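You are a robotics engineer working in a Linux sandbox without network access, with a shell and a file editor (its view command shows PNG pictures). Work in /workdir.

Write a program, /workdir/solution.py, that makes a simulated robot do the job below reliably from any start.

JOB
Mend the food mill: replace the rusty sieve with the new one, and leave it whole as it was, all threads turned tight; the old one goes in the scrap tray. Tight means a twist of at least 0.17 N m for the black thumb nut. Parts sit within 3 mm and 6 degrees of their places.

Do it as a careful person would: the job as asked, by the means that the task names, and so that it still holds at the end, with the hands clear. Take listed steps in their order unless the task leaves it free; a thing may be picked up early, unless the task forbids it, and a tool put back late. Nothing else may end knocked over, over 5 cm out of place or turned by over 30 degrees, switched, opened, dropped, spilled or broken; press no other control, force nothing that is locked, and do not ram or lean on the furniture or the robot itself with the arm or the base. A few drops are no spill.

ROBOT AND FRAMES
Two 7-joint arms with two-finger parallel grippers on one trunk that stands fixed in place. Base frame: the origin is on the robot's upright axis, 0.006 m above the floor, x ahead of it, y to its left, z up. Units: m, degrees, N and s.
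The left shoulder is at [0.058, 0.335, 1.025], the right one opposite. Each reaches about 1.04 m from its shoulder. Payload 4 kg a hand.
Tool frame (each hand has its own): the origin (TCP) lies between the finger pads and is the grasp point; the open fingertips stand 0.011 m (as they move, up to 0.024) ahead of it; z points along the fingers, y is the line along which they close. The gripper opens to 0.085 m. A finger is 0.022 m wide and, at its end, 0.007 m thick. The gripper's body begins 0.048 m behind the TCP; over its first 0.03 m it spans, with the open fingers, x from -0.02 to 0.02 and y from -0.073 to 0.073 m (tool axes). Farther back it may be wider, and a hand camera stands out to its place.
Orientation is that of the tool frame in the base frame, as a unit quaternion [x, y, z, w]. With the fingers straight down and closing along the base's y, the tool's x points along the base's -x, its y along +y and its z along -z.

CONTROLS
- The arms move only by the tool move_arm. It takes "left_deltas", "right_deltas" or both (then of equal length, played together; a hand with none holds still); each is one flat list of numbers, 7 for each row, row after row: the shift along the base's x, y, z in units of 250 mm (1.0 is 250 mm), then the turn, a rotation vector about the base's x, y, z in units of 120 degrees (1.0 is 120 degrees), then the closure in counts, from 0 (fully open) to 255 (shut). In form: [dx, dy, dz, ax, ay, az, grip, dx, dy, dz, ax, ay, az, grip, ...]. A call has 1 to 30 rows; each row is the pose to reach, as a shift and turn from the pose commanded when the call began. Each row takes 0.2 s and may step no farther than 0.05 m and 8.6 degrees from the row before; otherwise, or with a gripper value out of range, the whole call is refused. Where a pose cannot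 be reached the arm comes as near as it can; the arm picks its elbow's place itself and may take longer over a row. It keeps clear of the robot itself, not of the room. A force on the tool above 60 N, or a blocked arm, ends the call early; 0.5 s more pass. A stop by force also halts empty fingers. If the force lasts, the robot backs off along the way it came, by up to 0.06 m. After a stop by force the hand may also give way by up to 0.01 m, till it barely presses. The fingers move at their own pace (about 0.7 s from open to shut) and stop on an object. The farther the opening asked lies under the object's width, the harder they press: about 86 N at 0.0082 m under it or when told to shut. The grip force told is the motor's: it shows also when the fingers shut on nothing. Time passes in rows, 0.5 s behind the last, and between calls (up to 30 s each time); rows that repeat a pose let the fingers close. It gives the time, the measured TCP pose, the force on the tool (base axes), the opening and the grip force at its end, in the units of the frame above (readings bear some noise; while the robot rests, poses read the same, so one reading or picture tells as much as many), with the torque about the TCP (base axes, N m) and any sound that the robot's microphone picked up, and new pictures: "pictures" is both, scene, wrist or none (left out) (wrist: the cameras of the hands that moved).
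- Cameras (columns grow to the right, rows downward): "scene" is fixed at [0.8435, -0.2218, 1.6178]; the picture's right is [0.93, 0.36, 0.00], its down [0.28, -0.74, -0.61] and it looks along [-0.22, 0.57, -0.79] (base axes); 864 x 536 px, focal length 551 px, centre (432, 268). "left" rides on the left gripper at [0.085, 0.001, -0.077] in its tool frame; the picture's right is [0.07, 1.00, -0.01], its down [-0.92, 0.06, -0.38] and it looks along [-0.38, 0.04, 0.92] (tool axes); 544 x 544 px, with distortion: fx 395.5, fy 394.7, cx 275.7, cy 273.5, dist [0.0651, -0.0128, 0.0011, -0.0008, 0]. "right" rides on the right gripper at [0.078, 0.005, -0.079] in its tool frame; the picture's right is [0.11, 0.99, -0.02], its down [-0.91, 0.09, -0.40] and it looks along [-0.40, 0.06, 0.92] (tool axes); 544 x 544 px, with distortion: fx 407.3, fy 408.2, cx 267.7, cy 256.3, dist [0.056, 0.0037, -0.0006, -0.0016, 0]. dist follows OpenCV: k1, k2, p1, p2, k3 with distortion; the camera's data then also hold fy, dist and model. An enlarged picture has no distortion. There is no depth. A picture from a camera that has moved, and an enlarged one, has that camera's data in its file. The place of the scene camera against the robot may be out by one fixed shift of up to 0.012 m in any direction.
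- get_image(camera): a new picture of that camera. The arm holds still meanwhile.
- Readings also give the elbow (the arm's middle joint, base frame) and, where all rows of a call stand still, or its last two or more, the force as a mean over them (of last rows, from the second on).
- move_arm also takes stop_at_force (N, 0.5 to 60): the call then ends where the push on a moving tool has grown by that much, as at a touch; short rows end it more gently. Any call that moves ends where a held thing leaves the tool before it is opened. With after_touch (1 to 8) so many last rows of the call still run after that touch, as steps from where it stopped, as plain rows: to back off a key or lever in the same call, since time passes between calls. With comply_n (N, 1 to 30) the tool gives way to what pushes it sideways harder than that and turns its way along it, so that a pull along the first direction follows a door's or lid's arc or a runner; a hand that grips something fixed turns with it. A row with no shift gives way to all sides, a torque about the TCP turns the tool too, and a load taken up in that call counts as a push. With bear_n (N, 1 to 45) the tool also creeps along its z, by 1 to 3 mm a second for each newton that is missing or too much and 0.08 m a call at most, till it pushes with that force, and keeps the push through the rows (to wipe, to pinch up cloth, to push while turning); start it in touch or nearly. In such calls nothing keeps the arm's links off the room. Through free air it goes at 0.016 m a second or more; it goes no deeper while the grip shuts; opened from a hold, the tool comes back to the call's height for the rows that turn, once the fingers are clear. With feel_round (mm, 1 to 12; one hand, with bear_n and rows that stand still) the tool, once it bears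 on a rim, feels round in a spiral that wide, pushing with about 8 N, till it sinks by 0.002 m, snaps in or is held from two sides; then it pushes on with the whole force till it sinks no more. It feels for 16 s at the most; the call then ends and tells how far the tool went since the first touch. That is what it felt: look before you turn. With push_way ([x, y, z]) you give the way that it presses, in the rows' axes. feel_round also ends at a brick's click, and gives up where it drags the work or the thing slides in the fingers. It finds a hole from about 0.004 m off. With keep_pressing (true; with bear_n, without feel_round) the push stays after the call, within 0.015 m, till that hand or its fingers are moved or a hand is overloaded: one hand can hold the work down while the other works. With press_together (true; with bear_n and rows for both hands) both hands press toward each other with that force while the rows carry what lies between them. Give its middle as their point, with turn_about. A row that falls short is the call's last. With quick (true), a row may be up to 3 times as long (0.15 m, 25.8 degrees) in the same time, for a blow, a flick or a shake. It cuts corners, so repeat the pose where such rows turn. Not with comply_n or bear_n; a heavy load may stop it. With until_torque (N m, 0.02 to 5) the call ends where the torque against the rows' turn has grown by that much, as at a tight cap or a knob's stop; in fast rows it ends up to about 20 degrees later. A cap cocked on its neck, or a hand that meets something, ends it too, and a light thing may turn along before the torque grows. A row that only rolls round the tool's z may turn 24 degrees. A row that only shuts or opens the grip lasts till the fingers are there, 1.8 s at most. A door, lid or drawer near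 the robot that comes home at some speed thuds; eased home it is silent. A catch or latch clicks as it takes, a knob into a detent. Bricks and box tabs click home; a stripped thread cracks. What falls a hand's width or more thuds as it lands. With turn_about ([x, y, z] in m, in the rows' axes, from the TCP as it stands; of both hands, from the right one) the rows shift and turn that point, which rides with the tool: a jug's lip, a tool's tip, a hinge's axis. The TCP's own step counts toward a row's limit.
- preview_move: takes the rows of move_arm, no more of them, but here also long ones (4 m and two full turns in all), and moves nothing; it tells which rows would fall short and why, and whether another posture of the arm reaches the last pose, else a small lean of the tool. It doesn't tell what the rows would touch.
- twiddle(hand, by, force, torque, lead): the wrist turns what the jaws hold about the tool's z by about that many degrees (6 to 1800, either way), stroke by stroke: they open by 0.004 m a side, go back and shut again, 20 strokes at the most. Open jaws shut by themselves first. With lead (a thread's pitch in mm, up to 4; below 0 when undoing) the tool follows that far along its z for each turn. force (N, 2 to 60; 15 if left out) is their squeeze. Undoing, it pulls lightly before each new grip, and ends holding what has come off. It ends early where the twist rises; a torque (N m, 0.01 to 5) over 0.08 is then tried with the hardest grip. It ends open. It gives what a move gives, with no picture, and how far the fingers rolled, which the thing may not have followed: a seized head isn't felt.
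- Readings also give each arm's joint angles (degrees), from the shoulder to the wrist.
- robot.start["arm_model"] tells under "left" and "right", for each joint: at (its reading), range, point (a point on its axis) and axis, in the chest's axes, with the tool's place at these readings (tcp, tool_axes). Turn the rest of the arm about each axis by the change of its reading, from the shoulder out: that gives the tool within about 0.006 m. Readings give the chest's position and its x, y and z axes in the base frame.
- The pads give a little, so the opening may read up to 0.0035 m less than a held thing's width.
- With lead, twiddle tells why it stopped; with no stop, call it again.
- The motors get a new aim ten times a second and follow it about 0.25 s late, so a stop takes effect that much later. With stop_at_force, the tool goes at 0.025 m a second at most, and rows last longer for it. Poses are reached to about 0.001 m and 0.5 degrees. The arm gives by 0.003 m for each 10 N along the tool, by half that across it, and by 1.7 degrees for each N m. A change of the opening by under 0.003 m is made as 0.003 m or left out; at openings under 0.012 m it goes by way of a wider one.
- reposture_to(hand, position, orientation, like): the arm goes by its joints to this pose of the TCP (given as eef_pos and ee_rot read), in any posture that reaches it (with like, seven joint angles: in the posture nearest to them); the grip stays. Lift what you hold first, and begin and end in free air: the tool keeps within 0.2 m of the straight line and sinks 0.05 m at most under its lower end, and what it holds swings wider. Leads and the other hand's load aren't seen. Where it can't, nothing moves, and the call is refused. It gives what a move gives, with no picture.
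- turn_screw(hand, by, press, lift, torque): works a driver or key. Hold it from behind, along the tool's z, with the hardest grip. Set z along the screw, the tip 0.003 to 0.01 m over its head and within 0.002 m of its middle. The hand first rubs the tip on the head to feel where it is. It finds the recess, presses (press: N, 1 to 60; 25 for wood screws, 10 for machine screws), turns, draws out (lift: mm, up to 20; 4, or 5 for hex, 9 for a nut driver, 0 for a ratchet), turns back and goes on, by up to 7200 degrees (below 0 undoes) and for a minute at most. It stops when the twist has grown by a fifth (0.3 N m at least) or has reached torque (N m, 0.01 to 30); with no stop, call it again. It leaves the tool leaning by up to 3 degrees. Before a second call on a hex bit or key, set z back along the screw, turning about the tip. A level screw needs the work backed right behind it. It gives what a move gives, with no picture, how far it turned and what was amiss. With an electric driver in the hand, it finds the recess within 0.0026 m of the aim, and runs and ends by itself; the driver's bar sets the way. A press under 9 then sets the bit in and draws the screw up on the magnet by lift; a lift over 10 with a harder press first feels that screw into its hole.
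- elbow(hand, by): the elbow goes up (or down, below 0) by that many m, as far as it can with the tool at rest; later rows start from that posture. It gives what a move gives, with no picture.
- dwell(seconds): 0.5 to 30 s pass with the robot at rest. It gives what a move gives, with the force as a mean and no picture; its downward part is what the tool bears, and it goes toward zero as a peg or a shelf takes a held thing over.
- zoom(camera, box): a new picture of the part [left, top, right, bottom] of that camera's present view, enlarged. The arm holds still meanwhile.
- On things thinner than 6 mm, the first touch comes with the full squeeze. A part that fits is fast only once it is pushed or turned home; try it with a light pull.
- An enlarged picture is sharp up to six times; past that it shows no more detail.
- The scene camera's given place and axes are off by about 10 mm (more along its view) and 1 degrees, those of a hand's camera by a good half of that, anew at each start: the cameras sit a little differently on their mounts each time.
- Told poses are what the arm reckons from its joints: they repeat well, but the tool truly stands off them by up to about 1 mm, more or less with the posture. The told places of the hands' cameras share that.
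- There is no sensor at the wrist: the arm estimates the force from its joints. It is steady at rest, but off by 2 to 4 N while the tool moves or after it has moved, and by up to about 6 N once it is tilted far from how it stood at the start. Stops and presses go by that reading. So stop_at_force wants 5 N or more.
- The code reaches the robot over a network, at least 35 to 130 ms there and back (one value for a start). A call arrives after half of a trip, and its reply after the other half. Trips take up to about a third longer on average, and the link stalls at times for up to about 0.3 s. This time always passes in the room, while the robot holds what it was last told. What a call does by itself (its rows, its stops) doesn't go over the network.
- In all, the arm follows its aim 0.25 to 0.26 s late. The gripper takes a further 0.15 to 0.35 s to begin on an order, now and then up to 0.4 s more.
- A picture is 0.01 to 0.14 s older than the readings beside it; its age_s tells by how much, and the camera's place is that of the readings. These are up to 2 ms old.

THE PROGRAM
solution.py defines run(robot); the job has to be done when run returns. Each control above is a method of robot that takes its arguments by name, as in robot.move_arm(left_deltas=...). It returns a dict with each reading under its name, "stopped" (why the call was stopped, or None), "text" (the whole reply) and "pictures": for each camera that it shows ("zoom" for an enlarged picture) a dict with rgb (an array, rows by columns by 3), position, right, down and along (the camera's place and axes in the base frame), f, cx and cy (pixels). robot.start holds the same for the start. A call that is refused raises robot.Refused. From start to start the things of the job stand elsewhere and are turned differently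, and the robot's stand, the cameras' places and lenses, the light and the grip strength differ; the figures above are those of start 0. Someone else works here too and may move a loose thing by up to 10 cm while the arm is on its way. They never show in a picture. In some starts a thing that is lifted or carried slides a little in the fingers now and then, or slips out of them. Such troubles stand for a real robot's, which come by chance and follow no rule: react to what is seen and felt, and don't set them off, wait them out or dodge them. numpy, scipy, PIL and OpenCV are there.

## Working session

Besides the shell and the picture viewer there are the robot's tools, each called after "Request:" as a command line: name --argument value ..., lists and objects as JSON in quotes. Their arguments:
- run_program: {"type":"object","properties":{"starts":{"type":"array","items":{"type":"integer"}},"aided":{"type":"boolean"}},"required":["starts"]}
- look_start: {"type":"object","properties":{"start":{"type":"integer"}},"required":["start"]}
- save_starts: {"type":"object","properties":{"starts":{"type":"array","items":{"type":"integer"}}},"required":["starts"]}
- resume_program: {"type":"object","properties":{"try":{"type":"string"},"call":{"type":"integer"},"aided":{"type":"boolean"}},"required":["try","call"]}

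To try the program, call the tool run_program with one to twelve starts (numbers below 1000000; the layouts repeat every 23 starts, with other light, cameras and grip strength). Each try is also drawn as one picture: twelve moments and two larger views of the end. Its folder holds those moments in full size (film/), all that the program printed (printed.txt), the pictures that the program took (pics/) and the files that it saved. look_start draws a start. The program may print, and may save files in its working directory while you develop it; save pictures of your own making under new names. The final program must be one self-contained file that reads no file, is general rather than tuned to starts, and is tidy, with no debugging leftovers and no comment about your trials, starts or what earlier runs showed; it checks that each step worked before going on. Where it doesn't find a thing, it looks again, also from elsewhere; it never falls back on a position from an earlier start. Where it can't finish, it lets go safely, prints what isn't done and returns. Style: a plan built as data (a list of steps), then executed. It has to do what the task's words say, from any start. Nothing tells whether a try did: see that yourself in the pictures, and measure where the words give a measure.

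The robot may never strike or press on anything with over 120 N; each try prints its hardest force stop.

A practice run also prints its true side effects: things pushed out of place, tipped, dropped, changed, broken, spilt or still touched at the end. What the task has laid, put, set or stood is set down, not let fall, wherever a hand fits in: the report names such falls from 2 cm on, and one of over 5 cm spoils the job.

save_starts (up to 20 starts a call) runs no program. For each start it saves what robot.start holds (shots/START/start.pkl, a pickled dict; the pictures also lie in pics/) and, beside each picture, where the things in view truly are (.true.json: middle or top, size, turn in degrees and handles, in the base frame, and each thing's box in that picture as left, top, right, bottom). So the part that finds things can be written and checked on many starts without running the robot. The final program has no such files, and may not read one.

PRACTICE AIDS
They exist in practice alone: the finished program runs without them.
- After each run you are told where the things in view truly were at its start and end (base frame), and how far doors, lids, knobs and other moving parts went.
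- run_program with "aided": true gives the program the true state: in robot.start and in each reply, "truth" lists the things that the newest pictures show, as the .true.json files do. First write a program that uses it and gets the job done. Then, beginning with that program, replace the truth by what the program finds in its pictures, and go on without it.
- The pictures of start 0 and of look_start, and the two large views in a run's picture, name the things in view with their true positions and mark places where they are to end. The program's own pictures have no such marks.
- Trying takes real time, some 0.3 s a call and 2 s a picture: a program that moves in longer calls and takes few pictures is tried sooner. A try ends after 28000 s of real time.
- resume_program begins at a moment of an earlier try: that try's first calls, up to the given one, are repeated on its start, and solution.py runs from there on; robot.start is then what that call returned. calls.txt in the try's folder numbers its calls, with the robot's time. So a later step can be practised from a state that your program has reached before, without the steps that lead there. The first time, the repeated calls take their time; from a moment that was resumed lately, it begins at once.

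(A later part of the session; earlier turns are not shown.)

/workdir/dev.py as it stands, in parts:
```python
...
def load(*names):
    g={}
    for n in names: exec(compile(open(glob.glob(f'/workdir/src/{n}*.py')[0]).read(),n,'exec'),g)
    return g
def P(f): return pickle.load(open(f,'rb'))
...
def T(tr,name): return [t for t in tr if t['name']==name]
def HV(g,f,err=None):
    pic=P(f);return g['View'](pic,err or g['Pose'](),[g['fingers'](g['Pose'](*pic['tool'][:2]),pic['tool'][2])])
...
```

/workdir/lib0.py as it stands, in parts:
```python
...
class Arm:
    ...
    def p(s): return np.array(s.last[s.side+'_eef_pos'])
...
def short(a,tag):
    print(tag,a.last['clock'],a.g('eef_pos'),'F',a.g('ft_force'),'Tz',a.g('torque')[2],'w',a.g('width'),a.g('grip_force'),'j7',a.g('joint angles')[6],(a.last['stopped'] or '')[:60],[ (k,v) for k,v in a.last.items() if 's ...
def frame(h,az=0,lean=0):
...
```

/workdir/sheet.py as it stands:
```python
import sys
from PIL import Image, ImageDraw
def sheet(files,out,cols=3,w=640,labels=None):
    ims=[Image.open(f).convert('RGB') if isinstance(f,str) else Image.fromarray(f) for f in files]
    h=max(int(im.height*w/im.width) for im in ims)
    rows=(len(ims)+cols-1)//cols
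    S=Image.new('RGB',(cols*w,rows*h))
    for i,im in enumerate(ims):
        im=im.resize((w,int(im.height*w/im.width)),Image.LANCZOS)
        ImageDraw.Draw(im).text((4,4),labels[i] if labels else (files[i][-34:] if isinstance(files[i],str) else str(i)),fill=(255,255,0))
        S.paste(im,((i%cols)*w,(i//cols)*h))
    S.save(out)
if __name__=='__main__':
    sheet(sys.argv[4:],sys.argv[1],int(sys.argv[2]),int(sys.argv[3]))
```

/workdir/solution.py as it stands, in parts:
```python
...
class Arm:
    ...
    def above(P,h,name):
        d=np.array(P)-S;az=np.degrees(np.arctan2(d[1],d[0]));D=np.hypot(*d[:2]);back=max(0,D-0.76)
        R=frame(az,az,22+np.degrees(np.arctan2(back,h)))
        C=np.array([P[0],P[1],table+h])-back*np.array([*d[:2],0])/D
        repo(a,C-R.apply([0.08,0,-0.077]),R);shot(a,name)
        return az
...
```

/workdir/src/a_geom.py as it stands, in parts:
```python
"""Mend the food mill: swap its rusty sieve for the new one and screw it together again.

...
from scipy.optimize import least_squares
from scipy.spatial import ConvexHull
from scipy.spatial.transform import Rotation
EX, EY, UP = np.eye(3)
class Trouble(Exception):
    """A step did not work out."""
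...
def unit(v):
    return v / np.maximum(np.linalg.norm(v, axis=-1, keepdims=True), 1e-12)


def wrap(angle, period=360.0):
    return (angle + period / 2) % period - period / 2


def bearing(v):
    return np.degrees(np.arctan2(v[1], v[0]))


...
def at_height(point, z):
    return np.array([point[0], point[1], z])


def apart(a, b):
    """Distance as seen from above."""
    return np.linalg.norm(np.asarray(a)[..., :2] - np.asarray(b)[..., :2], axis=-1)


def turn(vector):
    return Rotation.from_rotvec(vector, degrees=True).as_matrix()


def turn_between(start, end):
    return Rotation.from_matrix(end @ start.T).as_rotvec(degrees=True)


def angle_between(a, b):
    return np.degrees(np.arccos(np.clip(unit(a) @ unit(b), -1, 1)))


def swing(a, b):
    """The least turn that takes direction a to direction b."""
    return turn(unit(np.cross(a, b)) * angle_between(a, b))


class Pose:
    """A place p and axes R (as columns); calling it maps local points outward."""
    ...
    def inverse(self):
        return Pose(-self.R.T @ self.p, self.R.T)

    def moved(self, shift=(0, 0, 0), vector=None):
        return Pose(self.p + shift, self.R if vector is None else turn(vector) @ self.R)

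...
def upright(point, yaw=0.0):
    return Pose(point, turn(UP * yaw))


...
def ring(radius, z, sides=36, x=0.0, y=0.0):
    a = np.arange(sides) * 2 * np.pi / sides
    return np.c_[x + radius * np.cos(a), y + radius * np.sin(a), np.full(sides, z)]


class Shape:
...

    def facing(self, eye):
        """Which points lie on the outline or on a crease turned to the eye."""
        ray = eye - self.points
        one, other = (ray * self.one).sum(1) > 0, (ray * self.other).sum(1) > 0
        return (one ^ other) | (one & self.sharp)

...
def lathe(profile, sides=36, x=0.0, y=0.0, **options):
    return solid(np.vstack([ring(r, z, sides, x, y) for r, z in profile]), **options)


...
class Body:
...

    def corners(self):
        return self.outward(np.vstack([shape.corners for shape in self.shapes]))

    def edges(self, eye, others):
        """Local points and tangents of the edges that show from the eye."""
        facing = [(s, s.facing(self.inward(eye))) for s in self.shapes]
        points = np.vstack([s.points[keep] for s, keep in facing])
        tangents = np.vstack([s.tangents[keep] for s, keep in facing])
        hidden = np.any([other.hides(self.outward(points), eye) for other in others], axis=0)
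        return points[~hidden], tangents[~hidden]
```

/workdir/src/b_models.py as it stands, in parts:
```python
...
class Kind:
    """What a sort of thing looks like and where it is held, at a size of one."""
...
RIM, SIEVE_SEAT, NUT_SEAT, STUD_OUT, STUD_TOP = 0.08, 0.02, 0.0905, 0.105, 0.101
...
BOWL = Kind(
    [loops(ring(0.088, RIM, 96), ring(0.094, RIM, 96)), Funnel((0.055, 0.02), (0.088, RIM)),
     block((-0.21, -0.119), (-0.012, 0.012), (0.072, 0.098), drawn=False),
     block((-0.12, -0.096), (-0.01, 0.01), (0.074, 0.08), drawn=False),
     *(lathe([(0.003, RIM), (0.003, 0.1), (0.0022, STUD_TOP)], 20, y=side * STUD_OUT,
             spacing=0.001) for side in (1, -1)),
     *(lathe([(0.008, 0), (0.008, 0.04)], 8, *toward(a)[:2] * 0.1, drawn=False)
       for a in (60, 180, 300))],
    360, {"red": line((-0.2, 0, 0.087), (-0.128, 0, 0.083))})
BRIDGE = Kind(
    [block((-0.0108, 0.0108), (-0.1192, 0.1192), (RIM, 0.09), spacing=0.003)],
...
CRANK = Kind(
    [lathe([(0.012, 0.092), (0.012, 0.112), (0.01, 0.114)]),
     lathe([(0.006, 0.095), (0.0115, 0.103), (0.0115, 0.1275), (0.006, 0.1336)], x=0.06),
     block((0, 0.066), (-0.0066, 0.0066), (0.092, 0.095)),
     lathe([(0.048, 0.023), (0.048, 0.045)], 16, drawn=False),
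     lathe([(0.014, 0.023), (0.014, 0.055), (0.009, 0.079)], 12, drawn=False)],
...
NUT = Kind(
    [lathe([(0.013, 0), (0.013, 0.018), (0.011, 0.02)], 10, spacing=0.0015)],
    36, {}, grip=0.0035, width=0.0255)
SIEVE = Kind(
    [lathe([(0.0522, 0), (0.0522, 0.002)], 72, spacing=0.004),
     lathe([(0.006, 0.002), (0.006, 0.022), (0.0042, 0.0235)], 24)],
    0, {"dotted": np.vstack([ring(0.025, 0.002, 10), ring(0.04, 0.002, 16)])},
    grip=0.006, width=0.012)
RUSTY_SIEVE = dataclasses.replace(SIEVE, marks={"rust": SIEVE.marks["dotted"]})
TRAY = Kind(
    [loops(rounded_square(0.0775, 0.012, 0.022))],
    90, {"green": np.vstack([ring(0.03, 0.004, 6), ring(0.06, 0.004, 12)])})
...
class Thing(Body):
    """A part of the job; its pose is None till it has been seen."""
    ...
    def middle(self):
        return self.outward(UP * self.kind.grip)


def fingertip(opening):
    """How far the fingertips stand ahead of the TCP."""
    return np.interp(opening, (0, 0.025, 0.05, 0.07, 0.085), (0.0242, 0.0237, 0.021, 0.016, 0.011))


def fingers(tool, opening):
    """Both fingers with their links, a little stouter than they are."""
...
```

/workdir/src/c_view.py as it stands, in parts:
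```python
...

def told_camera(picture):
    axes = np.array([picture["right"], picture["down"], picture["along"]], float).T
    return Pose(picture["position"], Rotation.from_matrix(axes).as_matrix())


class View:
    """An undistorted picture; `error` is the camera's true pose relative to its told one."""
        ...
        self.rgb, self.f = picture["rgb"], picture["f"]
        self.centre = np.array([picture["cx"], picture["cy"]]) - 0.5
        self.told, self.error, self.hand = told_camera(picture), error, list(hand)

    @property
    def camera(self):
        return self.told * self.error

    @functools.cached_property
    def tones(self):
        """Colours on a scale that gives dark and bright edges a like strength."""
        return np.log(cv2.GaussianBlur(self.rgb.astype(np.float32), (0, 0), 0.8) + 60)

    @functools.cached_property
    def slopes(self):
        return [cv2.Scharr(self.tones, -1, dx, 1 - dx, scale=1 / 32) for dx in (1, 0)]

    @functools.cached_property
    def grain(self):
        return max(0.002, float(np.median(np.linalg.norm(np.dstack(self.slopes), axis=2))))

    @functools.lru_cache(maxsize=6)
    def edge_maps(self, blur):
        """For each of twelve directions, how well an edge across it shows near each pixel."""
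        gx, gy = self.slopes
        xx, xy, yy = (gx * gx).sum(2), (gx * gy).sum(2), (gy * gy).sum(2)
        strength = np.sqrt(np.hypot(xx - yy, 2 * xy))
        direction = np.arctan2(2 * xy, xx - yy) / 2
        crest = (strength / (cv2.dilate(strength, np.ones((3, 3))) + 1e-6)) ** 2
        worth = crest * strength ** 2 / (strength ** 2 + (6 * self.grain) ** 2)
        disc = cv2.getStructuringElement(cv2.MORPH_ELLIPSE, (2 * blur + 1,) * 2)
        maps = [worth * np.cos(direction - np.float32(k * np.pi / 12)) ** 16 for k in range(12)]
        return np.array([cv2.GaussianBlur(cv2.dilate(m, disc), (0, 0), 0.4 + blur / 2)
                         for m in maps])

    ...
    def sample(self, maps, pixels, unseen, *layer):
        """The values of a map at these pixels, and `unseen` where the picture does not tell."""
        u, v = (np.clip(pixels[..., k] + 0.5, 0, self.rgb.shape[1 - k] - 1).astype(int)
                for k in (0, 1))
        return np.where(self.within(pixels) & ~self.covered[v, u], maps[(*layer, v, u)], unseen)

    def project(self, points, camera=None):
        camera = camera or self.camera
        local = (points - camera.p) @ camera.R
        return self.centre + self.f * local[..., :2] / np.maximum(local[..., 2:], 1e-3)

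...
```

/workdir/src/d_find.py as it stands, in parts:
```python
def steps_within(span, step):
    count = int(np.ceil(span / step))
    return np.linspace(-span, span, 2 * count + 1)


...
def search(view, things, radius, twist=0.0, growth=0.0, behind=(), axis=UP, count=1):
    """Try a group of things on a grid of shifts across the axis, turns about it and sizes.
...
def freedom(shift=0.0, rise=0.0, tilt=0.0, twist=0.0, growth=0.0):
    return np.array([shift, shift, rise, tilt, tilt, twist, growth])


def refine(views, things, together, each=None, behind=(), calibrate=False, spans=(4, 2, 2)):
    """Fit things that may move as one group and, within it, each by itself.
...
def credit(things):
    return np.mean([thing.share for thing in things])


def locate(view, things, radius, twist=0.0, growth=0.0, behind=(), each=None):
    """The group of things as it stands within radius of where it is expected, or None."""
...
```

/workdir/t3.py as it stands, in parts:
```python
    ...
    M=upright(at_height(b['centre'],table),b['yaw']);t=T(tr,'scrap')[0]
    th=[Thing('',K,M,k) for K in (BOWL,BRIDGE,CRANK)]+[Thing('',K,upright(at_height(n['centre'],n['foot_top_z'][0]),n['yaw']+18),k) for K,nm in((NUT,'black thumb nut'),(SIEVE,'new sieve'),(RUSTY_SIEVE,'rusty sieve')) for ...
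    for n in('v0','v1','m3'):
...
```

View /workdir/v/a.jpg

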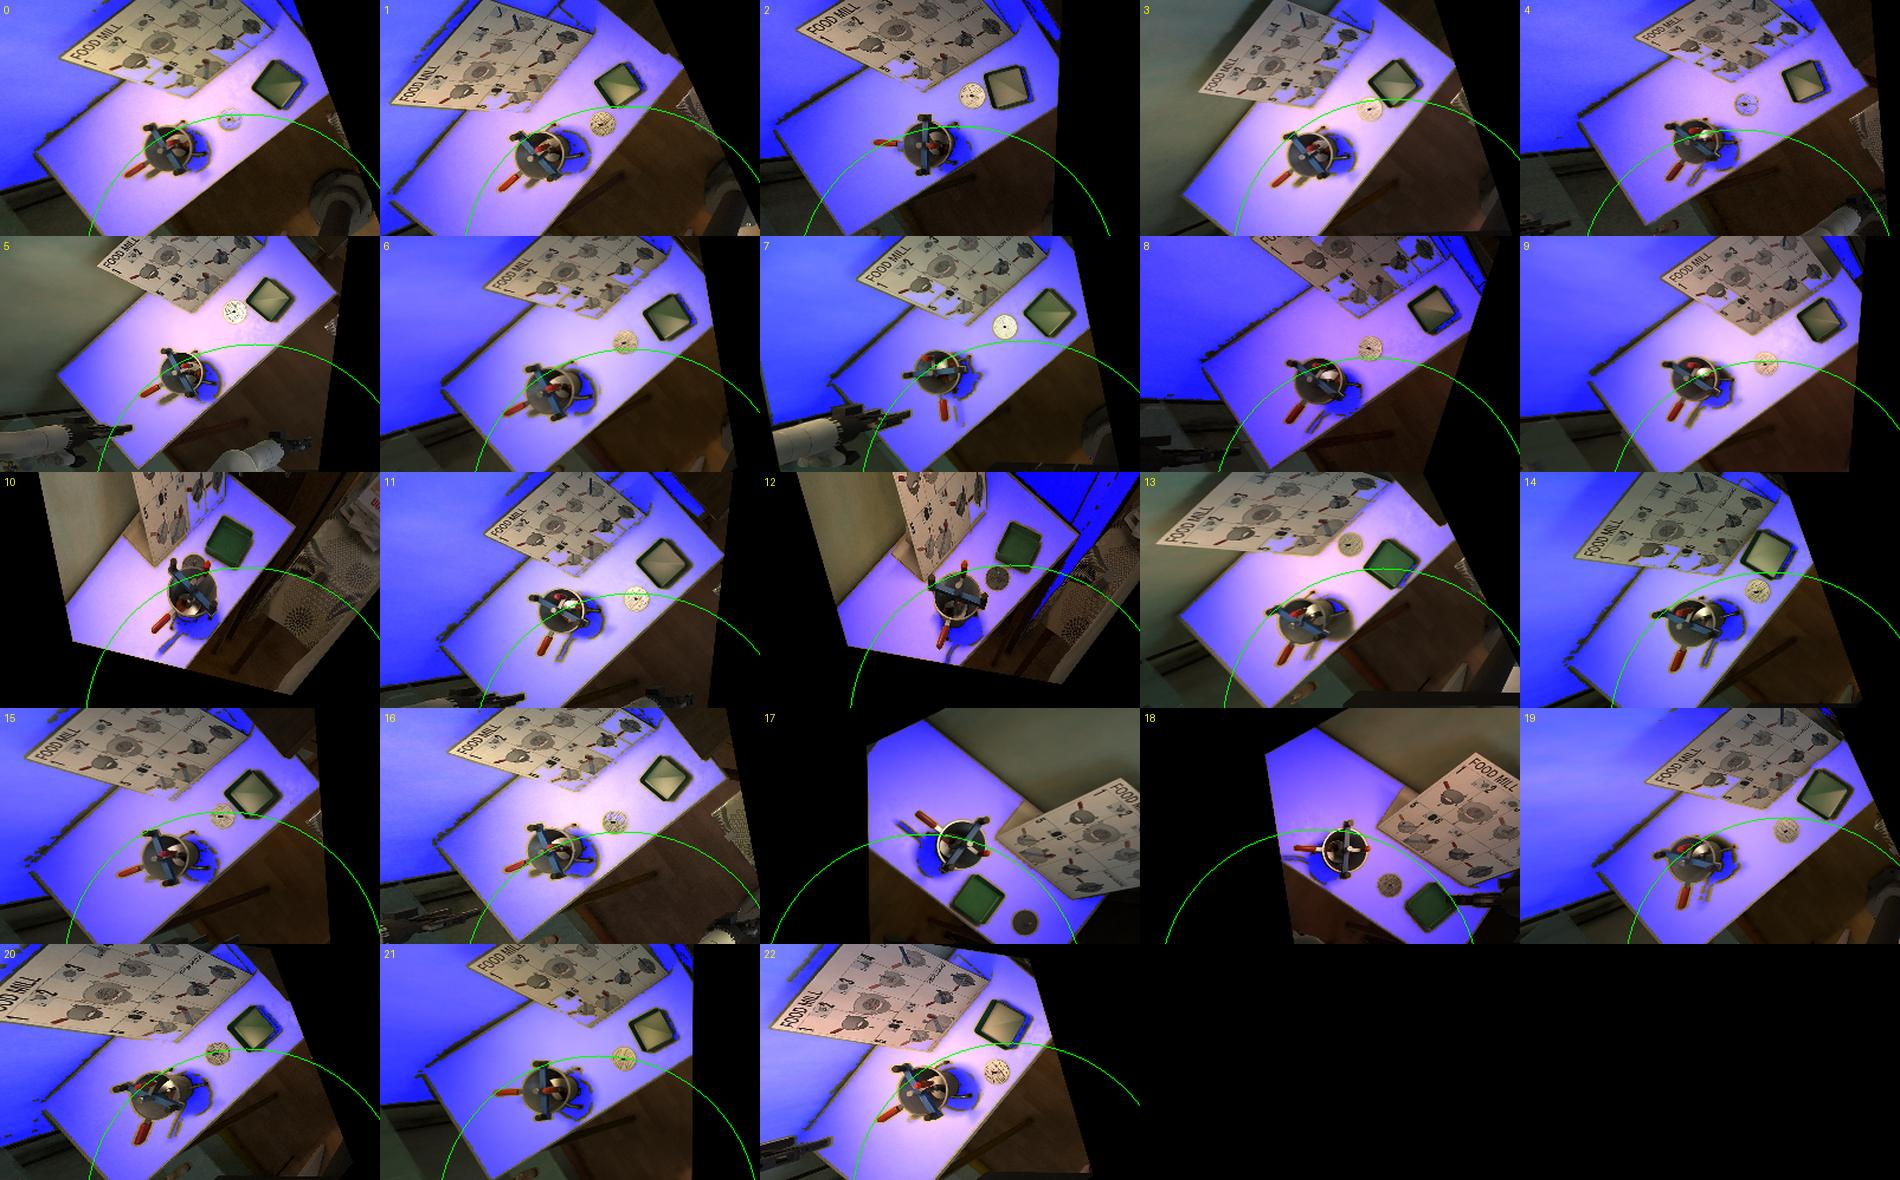

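```bash
cd /workdir && cat > src/e_table.py <<'E'
class Table:
    """A map of where the table's top has been seen to be bare."""

    CELL = 0.005

    def __init__(self, middle):
        offsets = steps_within(0.8, self.CELL)
        self.cells = middle + np.dstack([*np.meshgrid(offsets, offsets, indexing="ij"),
                                         np.zeros((len(offsets),) * 2)])
        self.height, self.bare = middle[2], np.zeros(self.cells.shape[:2], bool)

    def update(self, view, seeds=None):
        """Take as bare the smooth, light patches of the picture that lie on known table."""
        slope = np.linalg.norm(np.dstack(view.slopes), axis=2)
        sharp = cv2.morphologyEx(slope, cv2.MORPH_TOPHAT, np.ones((9, 9)))
        pixels, known = view.project(self.cells), self.bare if seeds is None else seeds
        light = np.exp(view.tones).mean(2) - 60
        usual = view.sample(light, pixels[known], 0)
        if not usual.any():
            return
        smooth = (sharp < 0.006 + 2.5 * view.grain) & (light > 0.35 * np.median(usual[usual > 0]))
        cores, count = ndimage.label(cv2.erode((smooth & ~view.covered).astype(np.uint8), disc(4)))
        labels = view.sample(cv2.dilate(cores.astype(np.int16), disc(5)), pixels, -1)
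        seen = labels >= 0
        votes = np.bincount(labels[known & (labels > 0)], minlength=count + 1)
        sizes = np.bincount(labels[seen], minlength=count + 1)
        table = votes > (np.maximum(0.4 * sizes, 20) if seeds is None else votes.max() - 1)
        self.bare[seen] = table[labels[seen]]

    def margin(self, points):
        """How far the table is bare round these points."""
        index = np.round((points - self.cells[0, 0])[..., :2] / self.CELL).astype(int)
        index = np.clip(index, 0, len(self.bare) - 1)
        return ndimage.distance_transform_edt(self.bare)[tuple(index.T)] * self.CELL


E
python3 - <<'E'
s=open('/workdir/src/c_view.py').read()
s=s.replace('''        disc = cv2.getStructuringElement(cv2.MORPH_ELLIPSE, (2 * blur + 1,) * 2)
''','').replace('cv2.dilate(m, disc)','cv2.dilate(m, disc(blur))')
s=s.replace('''def told_camera(''','''def disc(radius):
    return cv2.getStructuringElement(cv2.MORPH_ELLIPSE, (2 * radius + 1,) * 2)


def told_camera(''')
open('/workdir/src/c_view.py','w').write(s)
E
cat > t7.py <<'E'
from dev import *
G=load('a_','b_','c_','d_','e_');globals().update(G);ims=[];cal=P('cal.pkl')
for s in range(23):
    st=P(f'shots/{s}/start.pkl');tr=json.load(open(f'shots/{s}/pics/000_scene.true.json'))['things']
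    v=View(st['pictures']['scene']);b=T(tr,'blue mill bridge')[0];c=at_height(b['centre'],T(tr,'new sieve')[0]['foot_top_z'][0])
    t=Table(c);t.update(v,apart(t.cells,c)<0.2)
    def show():
        im=cv2.remap(v.rgb,v.project(t.cells).astype(np.float32),None,1);im[t.bare,2]=255
        ims.append(np.ascontiguousarray(im[::-1,::-1][40:240]))
    show()
    if s in cal:
        for n in('v0','v1','m0'):
            v=HV(G,f'runs/015_start{s}/{n}.pkl',Pose(*cal[s]));t.update(v);show()
sheet(ims,'v/a.jpg',6,320)
E
python3 t7.py
```

```text
(no output)
```

View /workdir/v/a.jpg

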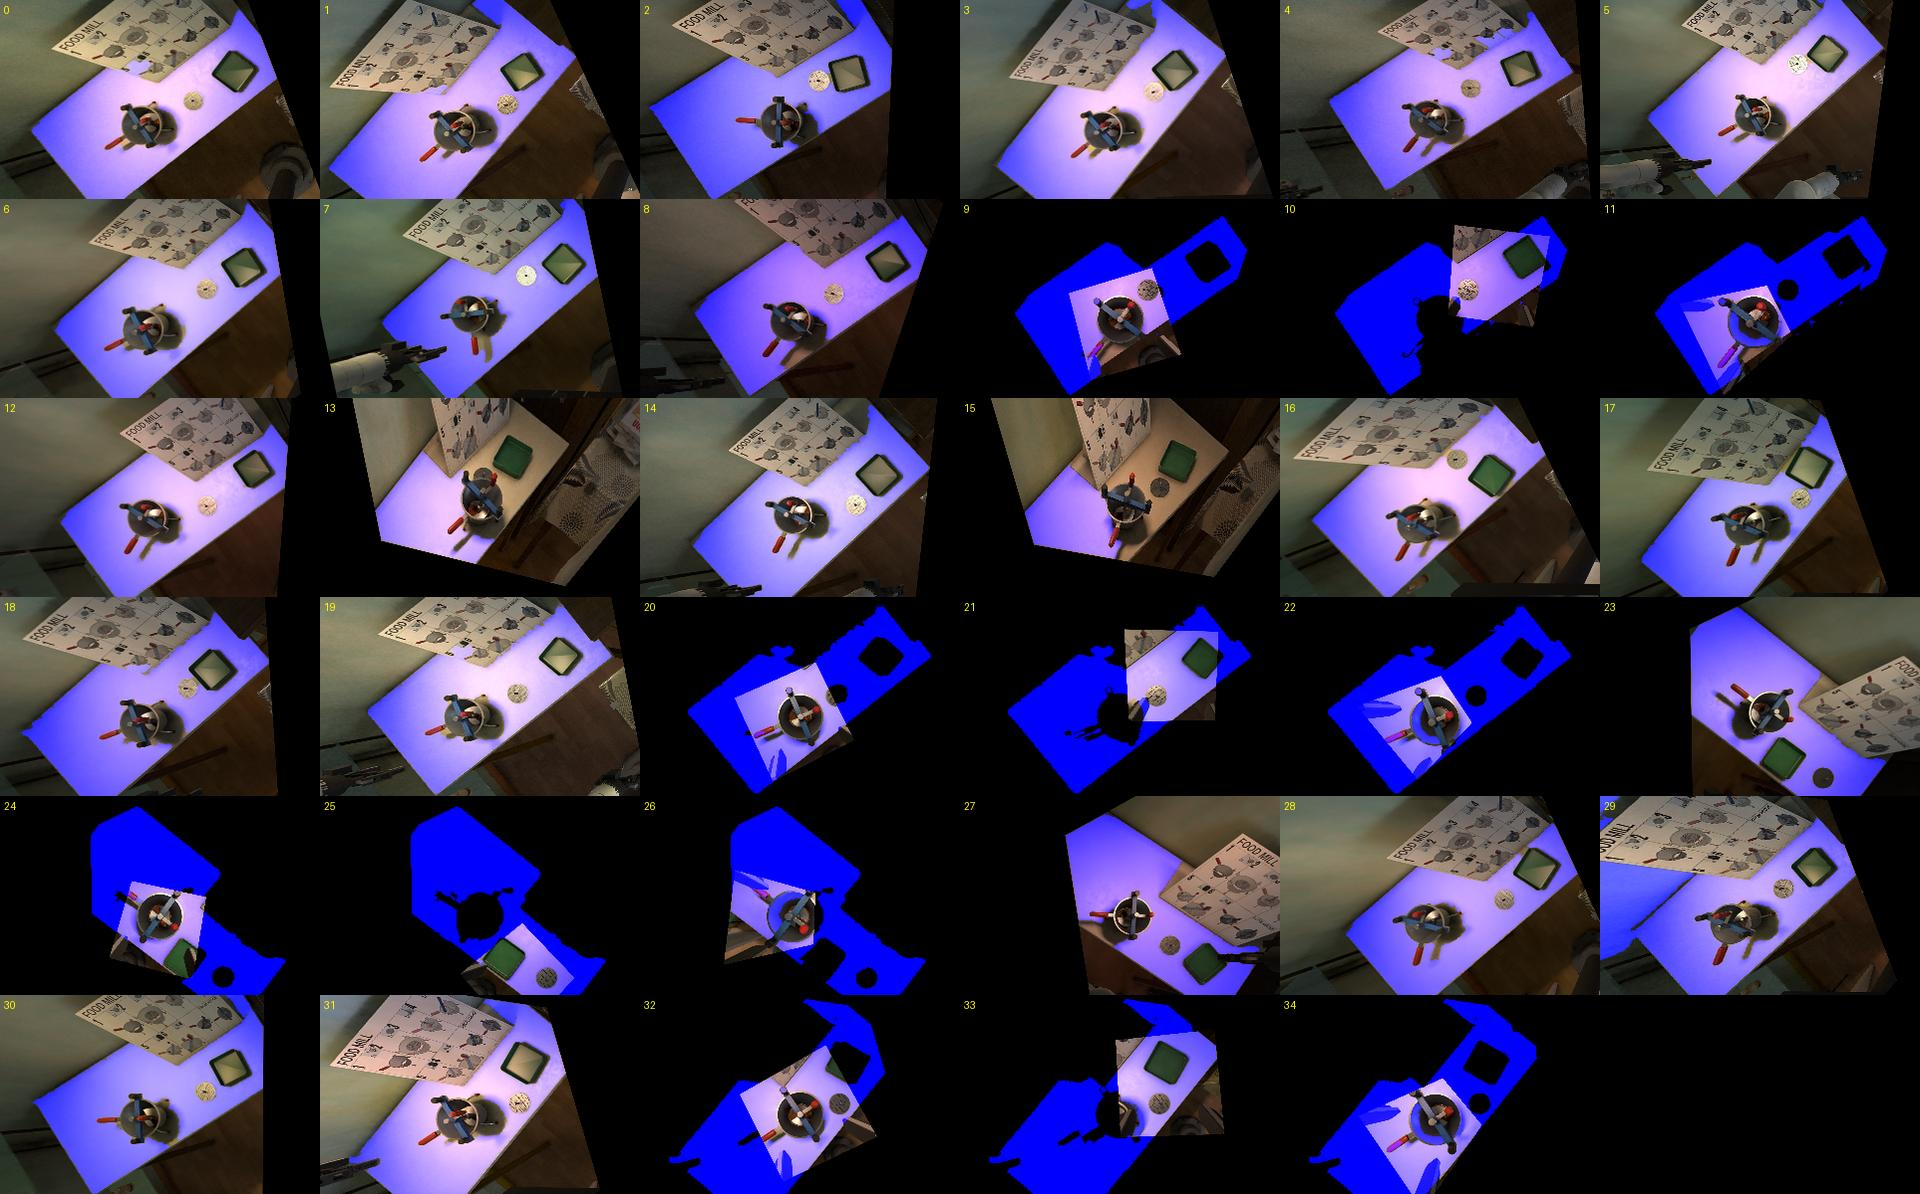

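```bash
cd /workdir && df -h . | tail -1 && head -5 runs/015_start22/calls.txt && python3 - <<'E'
s=open('src/b_models.py').read()
s=s.replace('''     *(lathe([(0.003, RIM), (0.003, 0.1), (0.0022, STUD_TOP)], 20, y=side * STUD_OUT,
             spacing=0.001) for side in (1, -1)),
''','')
s=s.replace('''BRIDGE = Kind(''','''STUD = Kind([lathe([(0.003, RIM), (0.003, 0.1), (0.0022, STUD_TOP)], 20, spacing=0.001)], 0, {})
BRIDGE = Kind(''')
open('src/b_models.py','w').write(s)
E
cat > src/f_arm.py <<'E'
# --------------------------------------------------------------------------------------- arm

UPPER_ARM, FOREARM, HAND, REACH, WIDEST = 0.4208, 0.3143, 0.3095, 0.723, 0.085


def pointing(heading, lean):
    """The tool's axes with the camera toward the heading, and the fingers leaning that way."""
    return turn(UP * heading) @ turn(-EY * lean) @ np.diag([1.0, -1.0, -1.0])


def between(start, end, share):
    return start.moved((end.p - start.p) * share, turn_between(start.R, end.R) * share)


def orbit(pose, point, angle, rise=0.0):
    """The pose turned about the upright through the point."""
    return upright(point + UP * rise, angle) * pose.moved(-point)


class Arm:
    """One arm with its gripper and camera; `aim` is the pose that it was last told to take."""

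    def __init__(self, robot, side):
        self.robot, self.side, self.reply = robot, side, robot.start
        self.sign = 1 if side == "left" else -1
        self.shoulder = np.array([0.06, 0.33 * self.sign, 1.025])
        self.aim, self.asked = self.pose, self.opening
        self.mount = self.pose.inverse() * told_camera(robot.start["pictures"][side])
        self.camera_error = Pose()

    def reading(self, name):
        return np.array(self.reply[f"{self.side}_{name}"], float)

    @property
    def pose(self):
        return Pose(self.reading("eef_pos"), Rotation.from_quat(self.reading("ee_rot")).as_matrix())

    @property
    def opening(self):
        return float(self.reading("width"))

    def outward(self, point):
        return bearing(point - self.shoulder)

    def spare_reach(self, tool):
        return REACH - np.linalg.norm(tool.p - HAND * tool.axis - self.shoulder)

    def send(self, poses, **options):
        """Go through the poses, one to a row. True if the arm was not stopped on the way."""
        count = float(np.clip(255 * (1 - self.asked / WIDEST), 0, 255))
        for first in range(0, len(poses), 30):
            part = poses[first:first + 30]
            rows = [[*(pose.p - self.aim.p) / 0.25, *turn_between(self.aim.R, pose.R) / 120, count]
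                    for pose in part]
            self.reply = self.robot.move_arm(**{f"{self.side}_deltas": np.ravel(rows).tolist()},
                                             **options)
            if "out of reach" in self.reply["text"]:
                self.aim = self.pose
                raise Trouble("a place is out of reach")
            if self.reply["stopped"]:
                self.aim = self.pose
                return False
            self.aim = part[-1]
        return True

    def grip(self, opening):
        if opening != self.asked:
            self.asked = opening
            self.send([self.aim])

    def move(self, *corners, pace=0.045):
        """Go from corner to corner through free air, easing in and out."""
        poses = []
        for start, end in zip((self.aim, *corners), corners):
            length = max(np.linalg.norm(end.p - start.p) / pace,
                         np.linalg.norm(turn_between(start.R, end.R)) / 8.4)
            strides = np.r_[0.4, np.ones(max(0, int(np.ceil(length - 0.8)))), 0.4]
            if length > 0.002:
                poses += [between(start, end, share) for share in strides.cumsum() / strides.sum()]
        if not self.send(poses):
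            raise Trouble(f"the arm was stopped: {self.reply['stopped']}")

    def feel(self, goal, force=8):
        """Creep to the goal or to a touch. Returns how far above the goal the tool stays."""
        count = int(np.linalg.norm(goal.p - self.aim.p) / 0.003) + 1
        self.send([between(self.aim, goal, (i + 1) / count) for i in range(count)],
                  stop_at_force=force)
        return self.pose.p[2] - goal.p[2]

    def screw(self, point, angle, lead=0.0, pace=23, **options):
        """Turn about the upright through the point, rising by lead for each turn to the left."""
        if angle_between(self.aim.axis, -UP) > 0.5:
            pace = min(pace, 8.4)
        shares = np.linspace(0, 1, int(abs(angle) / pace) + 2)[1:]
        return self.send([orbit(self.aim, point, angle * share, lead * angle / 360 * share)
                          for share in shares], **options)

    def reposture(self, tool):
        """Take the pose with the elbow straight above the line from shoulder to wrist."""
        wrist = tool.p - HAND * tool.axis - self.shoulder
        span, heading = min(np.linalg.norm(wrist), REACH), bearing(wrist)
        elbow = np.arccos((span ** 2 - UPPER_ARM ** 2 - FOREARM ** 2) / (2 * UPPER_ARM * FOREARM))
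        lift = angle_between(wrist, UP) - np.degrees(np.arcsin(FOREARM * np.sin(elbow) / span))
        like = [-self.sign * heading, lift, 0, np.degrees(elbow), 0,
                tool.tilt - lift - np.degrees(elbow), -self.sign * wrap(tool.yaw - heading)]
        try:
            self.reply = self.robot.reposture_to(
                hand=self.side, position=tool.p.tolist(), like=np.array(like).tolist(),
                orientation=Rotation.from_matrix(tool.R).as_quat().tolist())
            self.aim = self.pose
        except self.robot.Refused:
            self.move(tool)

    def viewpoint(self, point, distance, swerve=0.0, lean=22):
        """The most upright pose in reach that has the point in the middle of the picture."""
        for lean in range(lean, 65, 2):
            R = pointing(self.outward(point) + swerve, lean)
            tool = Pose(point - R @ self.mount(UP * distance), R)
            if self.spare_reach(tool) > 0.01:
                break
        return tool

    def view(self):
        rows, columns = self.robot.start["pictures"][self.side]["rgb"].shape[:2]
        reply = self.robot.zoom(camera=self.side, box=[0, 0, columns, rows])
        return View(reply["pictures"]["zoom"], self.camera_error, [fingers(self.pose, self.opening)])


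E
cat > src/g_bench.py <<'E'
# ------------------------------------------------------------------------ finding and handling

ROUGH_TABLE, ROUGH_SIZE = 0.72, 0.96      # only for aiming the first look
EASY_LEAN, STEEPEST_IN_BOWL = 20, 28
LIGHT, FIRM, HARDEST = 0.0025, 0.0055, 0.009      # how far under a thing's width the jaws are sent


class Bench:
    """What is known of the things on the table, and the ways to find and handle them."""

    def __init__(self, robot):
        self.robot = robot
        self.arms = [Arm(robot, side) for side in ("left", "right")]
        self.arm = self.table = None
        self.bowl, self.bridge, self.crank = (
            Thing("bowl", BOWL), Thing("bridge", BRIDGE), Thing("crank", CRANK))
        self.studs = [Thing("stud", STUD), Thing("stud", STUD)]
        self.nuts = [Thing("thumb nut", NUT), Thing("thumb nut", NUT)]
        self.old, self.new = Thing("rusty sieve", RUSTY_SIEVE), Thing("new sieve", SIEVE)
        self.tray = Thing("scrap tray", TRAY)
        self.works = [self.crank, self.bridge]
        self.mill = [self.bowl, *self.works, *self.studs, *self.nuts, self.old]
        self.things = [*self.mill, self.new, self.tray]
        self.load = {}      # thing in the hand: its pose in the tool's frame

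    # Looking

    def others(self, things):
        return [thing for thing in self.things if thing.pose and thing not in things]

    def note(self, things, seen):
        """Take over the poses seen; the rest of the mill goes with the bowl."""
        if self.bowl in things:
            change = seen[things.index(self.bowl)].pose * self.bowl.pose.inverse()
            for part in self.mill:
                part.pose = change * part.pose
        for thing, sighting in zip(things, seen):
            thing.pose, thing.size, thing.share = sighting.pose, sighting.size, sighting.share

    def group_of(self, thing):
        """The things by which this one is found."""
        if thing in self.mill:
            return [part for part in (self.bowl, self.bridge) if part in self.mill]
        return self.works if thing in self.works else [thing]

    def sight(self, view, thing, radius=0.015):
        """Find the thing in the picture, within radius of where it was last."""
        group = self.group_of(thing)
        twist = group[0].kind.period / 2
        if twist > 45 and radius < 0.05:
            twist = 8
        own = [freedom(0.0003, twist=0.3 if part in self.mill else 5) * (part is self.bridge)
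               for part in group]
        ignored = self.mill if thing in self.mill and radius > 0.05 else group
        seen = locate(view, group, radius, twist, 0.1 * (thing is self.tray), self.others(ignored), own)
        if seen:
            self.note(group, seen)
        return bool(seen)

    def overlook(self, point):
        """A picture of the table round the point from high above."""
        self.travel(self.arm.viewpoint(at_height(point, self.table.height), 0.44))
        view = self.arm.view()
        if not self.load:
            self.table.update(view)
        return view

    def sweep(self):
        """Look down on each part of the table in turn, and give the pictures."""
        cells = self.table.cells
        left = apart(cells, self.arm.shoulder) < 1.0
        for _ in range(7):
            gain = ndimage.uniform_filter((left & self.table.bare) * 1.0, 60) * self.table.bare
            gain *= apart(cells, self.arm.shoulder) < 0.9
            if gain.max() < 0.08:
                return
            point = cells[np.unravel_index(gain.argmax(), gain.shape)]
            left &= apart(cells, point) > 0.22
            yield self.overlook(point), point

    def seek(self, thing):
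        """Find a thing that is not where it was: from above that place, then from elsewhere."""
        if thing.pose and self.sight(self.overlook(self.group_of(thing)[0].pose.p), thing, 0.16):
            return
        for view, point in self.sweep():
            if self.sight_anew(view, thing, point):
                return
        raise Trouble(f"the {thing.name} is not to be seen")

    def sight_anew(self, view, thing, point):
        group = self.group_of(thing)
        before = [part.at(part.pose) for part in group]
        self.note(group, [part.at(upright(point - UP * group[0].kind.foot * part.size))
                          for part in group])
        if self.sight(view, thing, 0.3):
            return True
        self.note(group, before)
        return False

    def inspect(self, thing, hover):
        """Go to the pose that hover() gives and find the thing from there. Returns the picture."""
        for _ in range(3):
            self.travel(hover())
            view = self.look()
            if self.sight(view, thing):
                return view
            self.seek(thing)
        raise Trouble(f"the {thing.name} does not show clearly from near")

    def look(self):
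        """A picture, from which the pose of what is held is taken anew."""
        view, tool = self.arm.view(), self.arm.pose
        if self.load:
            held = [thing.at(tool * pose) for thing, pose in self.load.items()]
            own = [freedom(0.0002, 0.0005, 0.3, 3) * (thing is self.bridge) for thing in self.load]
            twist = 2 * (held[0].kind.period > 0)
            seen = refine([view], held, freedom(0.0007, 0.0002, 0.5, twist), own, spans=(6, 3, 2))
            if credit(seen) < 0.7:
                slid, = search(view, held, 0.012, 25, axis=tool.R[:, 1])
                slid = refine([view], slid, freedom(0.002, 0.002, 3, 2 * twist), own)
                seen = slid if credit(slid) > credit(seen) + 0.1 else seen
            self.note(list(self.load), seen)
            self.load = {thing: tool.inverse() * thing.pose for thing in self.load}
        return view

    # Moving

    def travel(self, goal):
        """Go to the pose over whatever stands between, no higher than is needed."""
        arm, start = self.arm, self.arm.aim
        parts = [fingers(Pose(), arm.opening), *(thing.at(pose) for thing, pose in self.load.items())]
        carried = np.vstack([part.corners() for part in parts] + [arm.mount(ring(0.035, 0.02, 8))])
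        swerve = (wrap(goal.yaw - arm.outward(goal.p)) - wrap(start.yaw - arm.outward(start.p))
                  + wrap(arm.outward(goal.p) - arm.outward(start.p)))
        way = [between(start, goal.moved(vector=-UP * swerve), share).moved(vector=UP * swerve * share)
               for share in np.linspace(0, 1, 21)]
        standing = np.vstack([thing.surface() for thing in self.others(self.load)])
        level = -np.inf
        for pose in way if apart(start.p, goal.p) > 0.01 or abs(swerve) > 20 else ():
            points = pose(carried)
            under = np.where(apart(points[:, None], standing) < 0.025, standing[:, 2], self.table.height)
            level = max(level, pose.p[2] + 0.012 + (under.max(1) - points[:, 2]).max())
        for pose in way:
            pose.p[2] = max(pose.p[2], level)
        arm.move([way[0]], way[1:], [goal], pace=0.025 if self.load else 0.045)
        self.check_load()

    def check_load(self):
        for thing, pose in self.load.items():
            thing.pose = self.arm.pose * pose
        if self.load and not self.pinches(next(iter(self.load))):
            raise Trouble(f"the {next(iter(self.load)).name} has slipped out of the fingers")

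    def pinches(self, thing):
        return (abs(self.arm.opening - thing.kind.width * thing.size) < 0.002
                and self.arm.reading("grip_force") > 8)

    def grasp(self, thing, lean, swerve=0.0, rise=0.0):
        """The tool's pose for holding an upright thing; a nut is taken by two of its flats."""
        heading = self.arm.outward(thing.pose.p) + swerve
        if thing.kind is NUT:
            heading += wrap(thing.pose.yaw - heading, NUT.period)
        R = pointing(heading, lean)
        height = 0.008 * np.cos(np.radians(lean)) + 0.011 * np.sin(np.radians(lean)) + rise
        return Pose(thing.middle + UP * height - R[:, 2] * (fingertip(thing.kind.width) - 0.008), R)

    def lean_for(self, thing, least=EASY_LEAN, swerve=0.0):
        """The least lean with which the hand gets to the thing and a little above it."""
        for lean in range(least, 60):
            if self.arm.spare_reach(self.grasp(thing, lean, swerve, 0.03)) > 0:
                return lean
        raise Trouble(f"the {thing.name} is out of reach")

    def open_round(self, thing):
        self.arm.grip(thing.kind.width * thing.size + 0.011)

    def squeeze(self, thing, by=FIRM):
        self.arm.grip(thing.kind.width * thing.size - by)
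        if not self.pinches(thing):
            raise Trouble(f"the fingers have missed the {thing.name}")

    def reach_round(self, thing, tool):
        """Bring the open fingers straight down to both sides of the thing."""
        self.arm.move([tool.moved(UP * 0.024)])
        if self.arm.feel(tool) > 0.002:
            raise Trouble(f"something is in the way at the {thing.name}")

    def take(self, things, tool, squeeze=FIRM):
        self.reach_round(things[0], tool)
        self.squeeze(things[0], squeeze)
        self.hold(things)

    def hold(self, things):
        self.load = {thing: self.arm.pose.inverse() * thing.pose for thing in things}
        self.mill = [part for part in self.mill if part not in things]

    def lift(self, by):
        self.arm.move([self.arm.aim.moved(UP * by)], pace=0.012)
        self.check_load()

    def holding_at(self, place, swerve=0.0):
        """The tool's pose that stands what it holds upright at the place."""
        held = next(iter(self.load.values()))
        R = pointing(self.arm.outward(place) + swerve, 0)
        R = swing(R @ held.axis, UP) @ R
        return Pose(place - R @ held.p, R)

    def lower(self, tool, slow=0.008):
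        """Bring what is held down to rest, the last part of the way by feel."""
        self.arm.move([at_level(tool, self.arm.aim)], [tool.moved(UP * slow)], pace=0.02)
        short = self.arm.feel(tool)
        self.check_load()
        return short < 0.002

    def let_go(self):
        thing = next(iter(self.load))
        self.load = {}
        self.open_round(thing)
        self.lift(0.03)

    def free_spot(self, footprint):
        """The roomiest place in reach for a footprint of discs (offset outward, radius)."""
        arm, table = self.arm, self.table
        spots = table.cells[::2, ::2][table.bare[::2, ::2]]
        spots = spots[apart(spots, self.bowl.pose.p) < 0.5]
        standing = cKDTree(np.vstack([thing.surface() for thing in self.others(self.load)])[:, :2])
        outward = unit((spots - arm.shoulder) * (1, 1, 0))
        room = [[arm.spare_reach(self.holding_at(spot + UP * 0.12)) + 0.02 for spot in spots]]
        for offset, radius in footprint:
            centres = spots + offset * outward
            room += [table.margin(centres) - radius, standing.query(centres[:, :2])[0] - radius - 0.02]
        room = np.where(np.array(room[0]) > 0.02, np.min(room, axis=0), -1)
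        best = (np.minimum(room, 0.03) - 0.1 * apart(spots, arm.aim.p)).argmax()
        if room[best] < -0.02:
            raise Trouble("there is no room on the table")
        return spots[best]

    def park(self, footprint):
        """Stand what is held on a bare part of the table."""
        thing = next(iter(self.load))
        place = self.free_spot(footprint) - UP * thing.kind.foot * thing.size
        self.travel(self.holding_at(place + UP * 0.018))
        self.look()
        if not self.lower(self.holding_at(place)):
            raise Trouble(f"the {thing.name} does not come down to the table")
        self.let_go()


E
python3 - <<'E'
s=open('/workdir/src/f_arm.py').read()
a=s.index('    def move(self, *corners');b=s.index('    def feel(')
s=s[:a]+'''    def move(self, *legs, pace=0.045):
        """Go through free air; each leg is a list of poses, eased into and out of."""
        poses = [self.aim]
        for leg in legs:
            way = [poses[-1], *leg]
            marks = np.cumsum([0] + [max(np.linalg.norm(b.p - a.p) / pace, 1e-6,
                                         np.linalg.norm(turn_between(a.R, b.R)) / 8.4)
                                     for a, b in zip(way, leg)])
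            strides = np.r_[0.4, np.ones(max(0, int(np.ceil(marks[-1] - 0.8)))), 0.4]
            if marks[-1] > 0.002:
                for at in np.interp(strides.cumsum() / strides.sum(), marks / marks[-1], range(len(way))):
                    i = min(int(at), len(leg) - 1)
                    poses.append(between(way[i], way[i + 1], at - i))
        if not self.send(poses[1:]):
            raise Trouble(f"the arm was stopped: {self.reply['stopped']}")

'''+s[b:]
s=s.replace('''def orbit(''','''def at_level(pose, other):
    return Pose(at_height(pose.p, other.p[2]), pose.R)


def orbit(''')
open('/workdir/src/f_arm.py','w').write(s)
s=open('/workdir/src/a_geom.py').read()
s=s.replace('''    def edges(self, eye, others):''','''    def surface(self):
        """Points all over the body, about a centimetre apart."""
        return self.outward(np.vstack([shape.surface for shape in self.shapes]))

    def edges(self, eye, others):''')
s=s.replace('''    def corners(self):
        return self.outward(np.vstack([shape.corners for shape in self.shapes]))

''','')
s=s.replace('''    def facing(self, eye):''','''    @functools.cached_property
    def surface(self):
        points = np.vstack(np.linspace(self.corners, self.corners.mean(0), 10))
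        return points[np.unique(np.round(points / 0.01), axis=0, return_index=True)[1]]

    def facing(self, eye):''')
open('/workdir/src/a_geom.py','w').write(s.replace('import ConvexHull','import ConvexHull, cKDTree'))
s=open('/workdir/src/g_bench.py').read()
open('/workdir/src/g_bench.py','w').write(s.replace('part.corners()','part.surface()'))
E
```

```text
/dev/vda        252G  1.7G   80G   3% /
1 2.1 s move_arm
2 9.8 s reposture_to
3 9.9 s zoom
4 10.0 s get_image
5 12.0 s reposture_to
```

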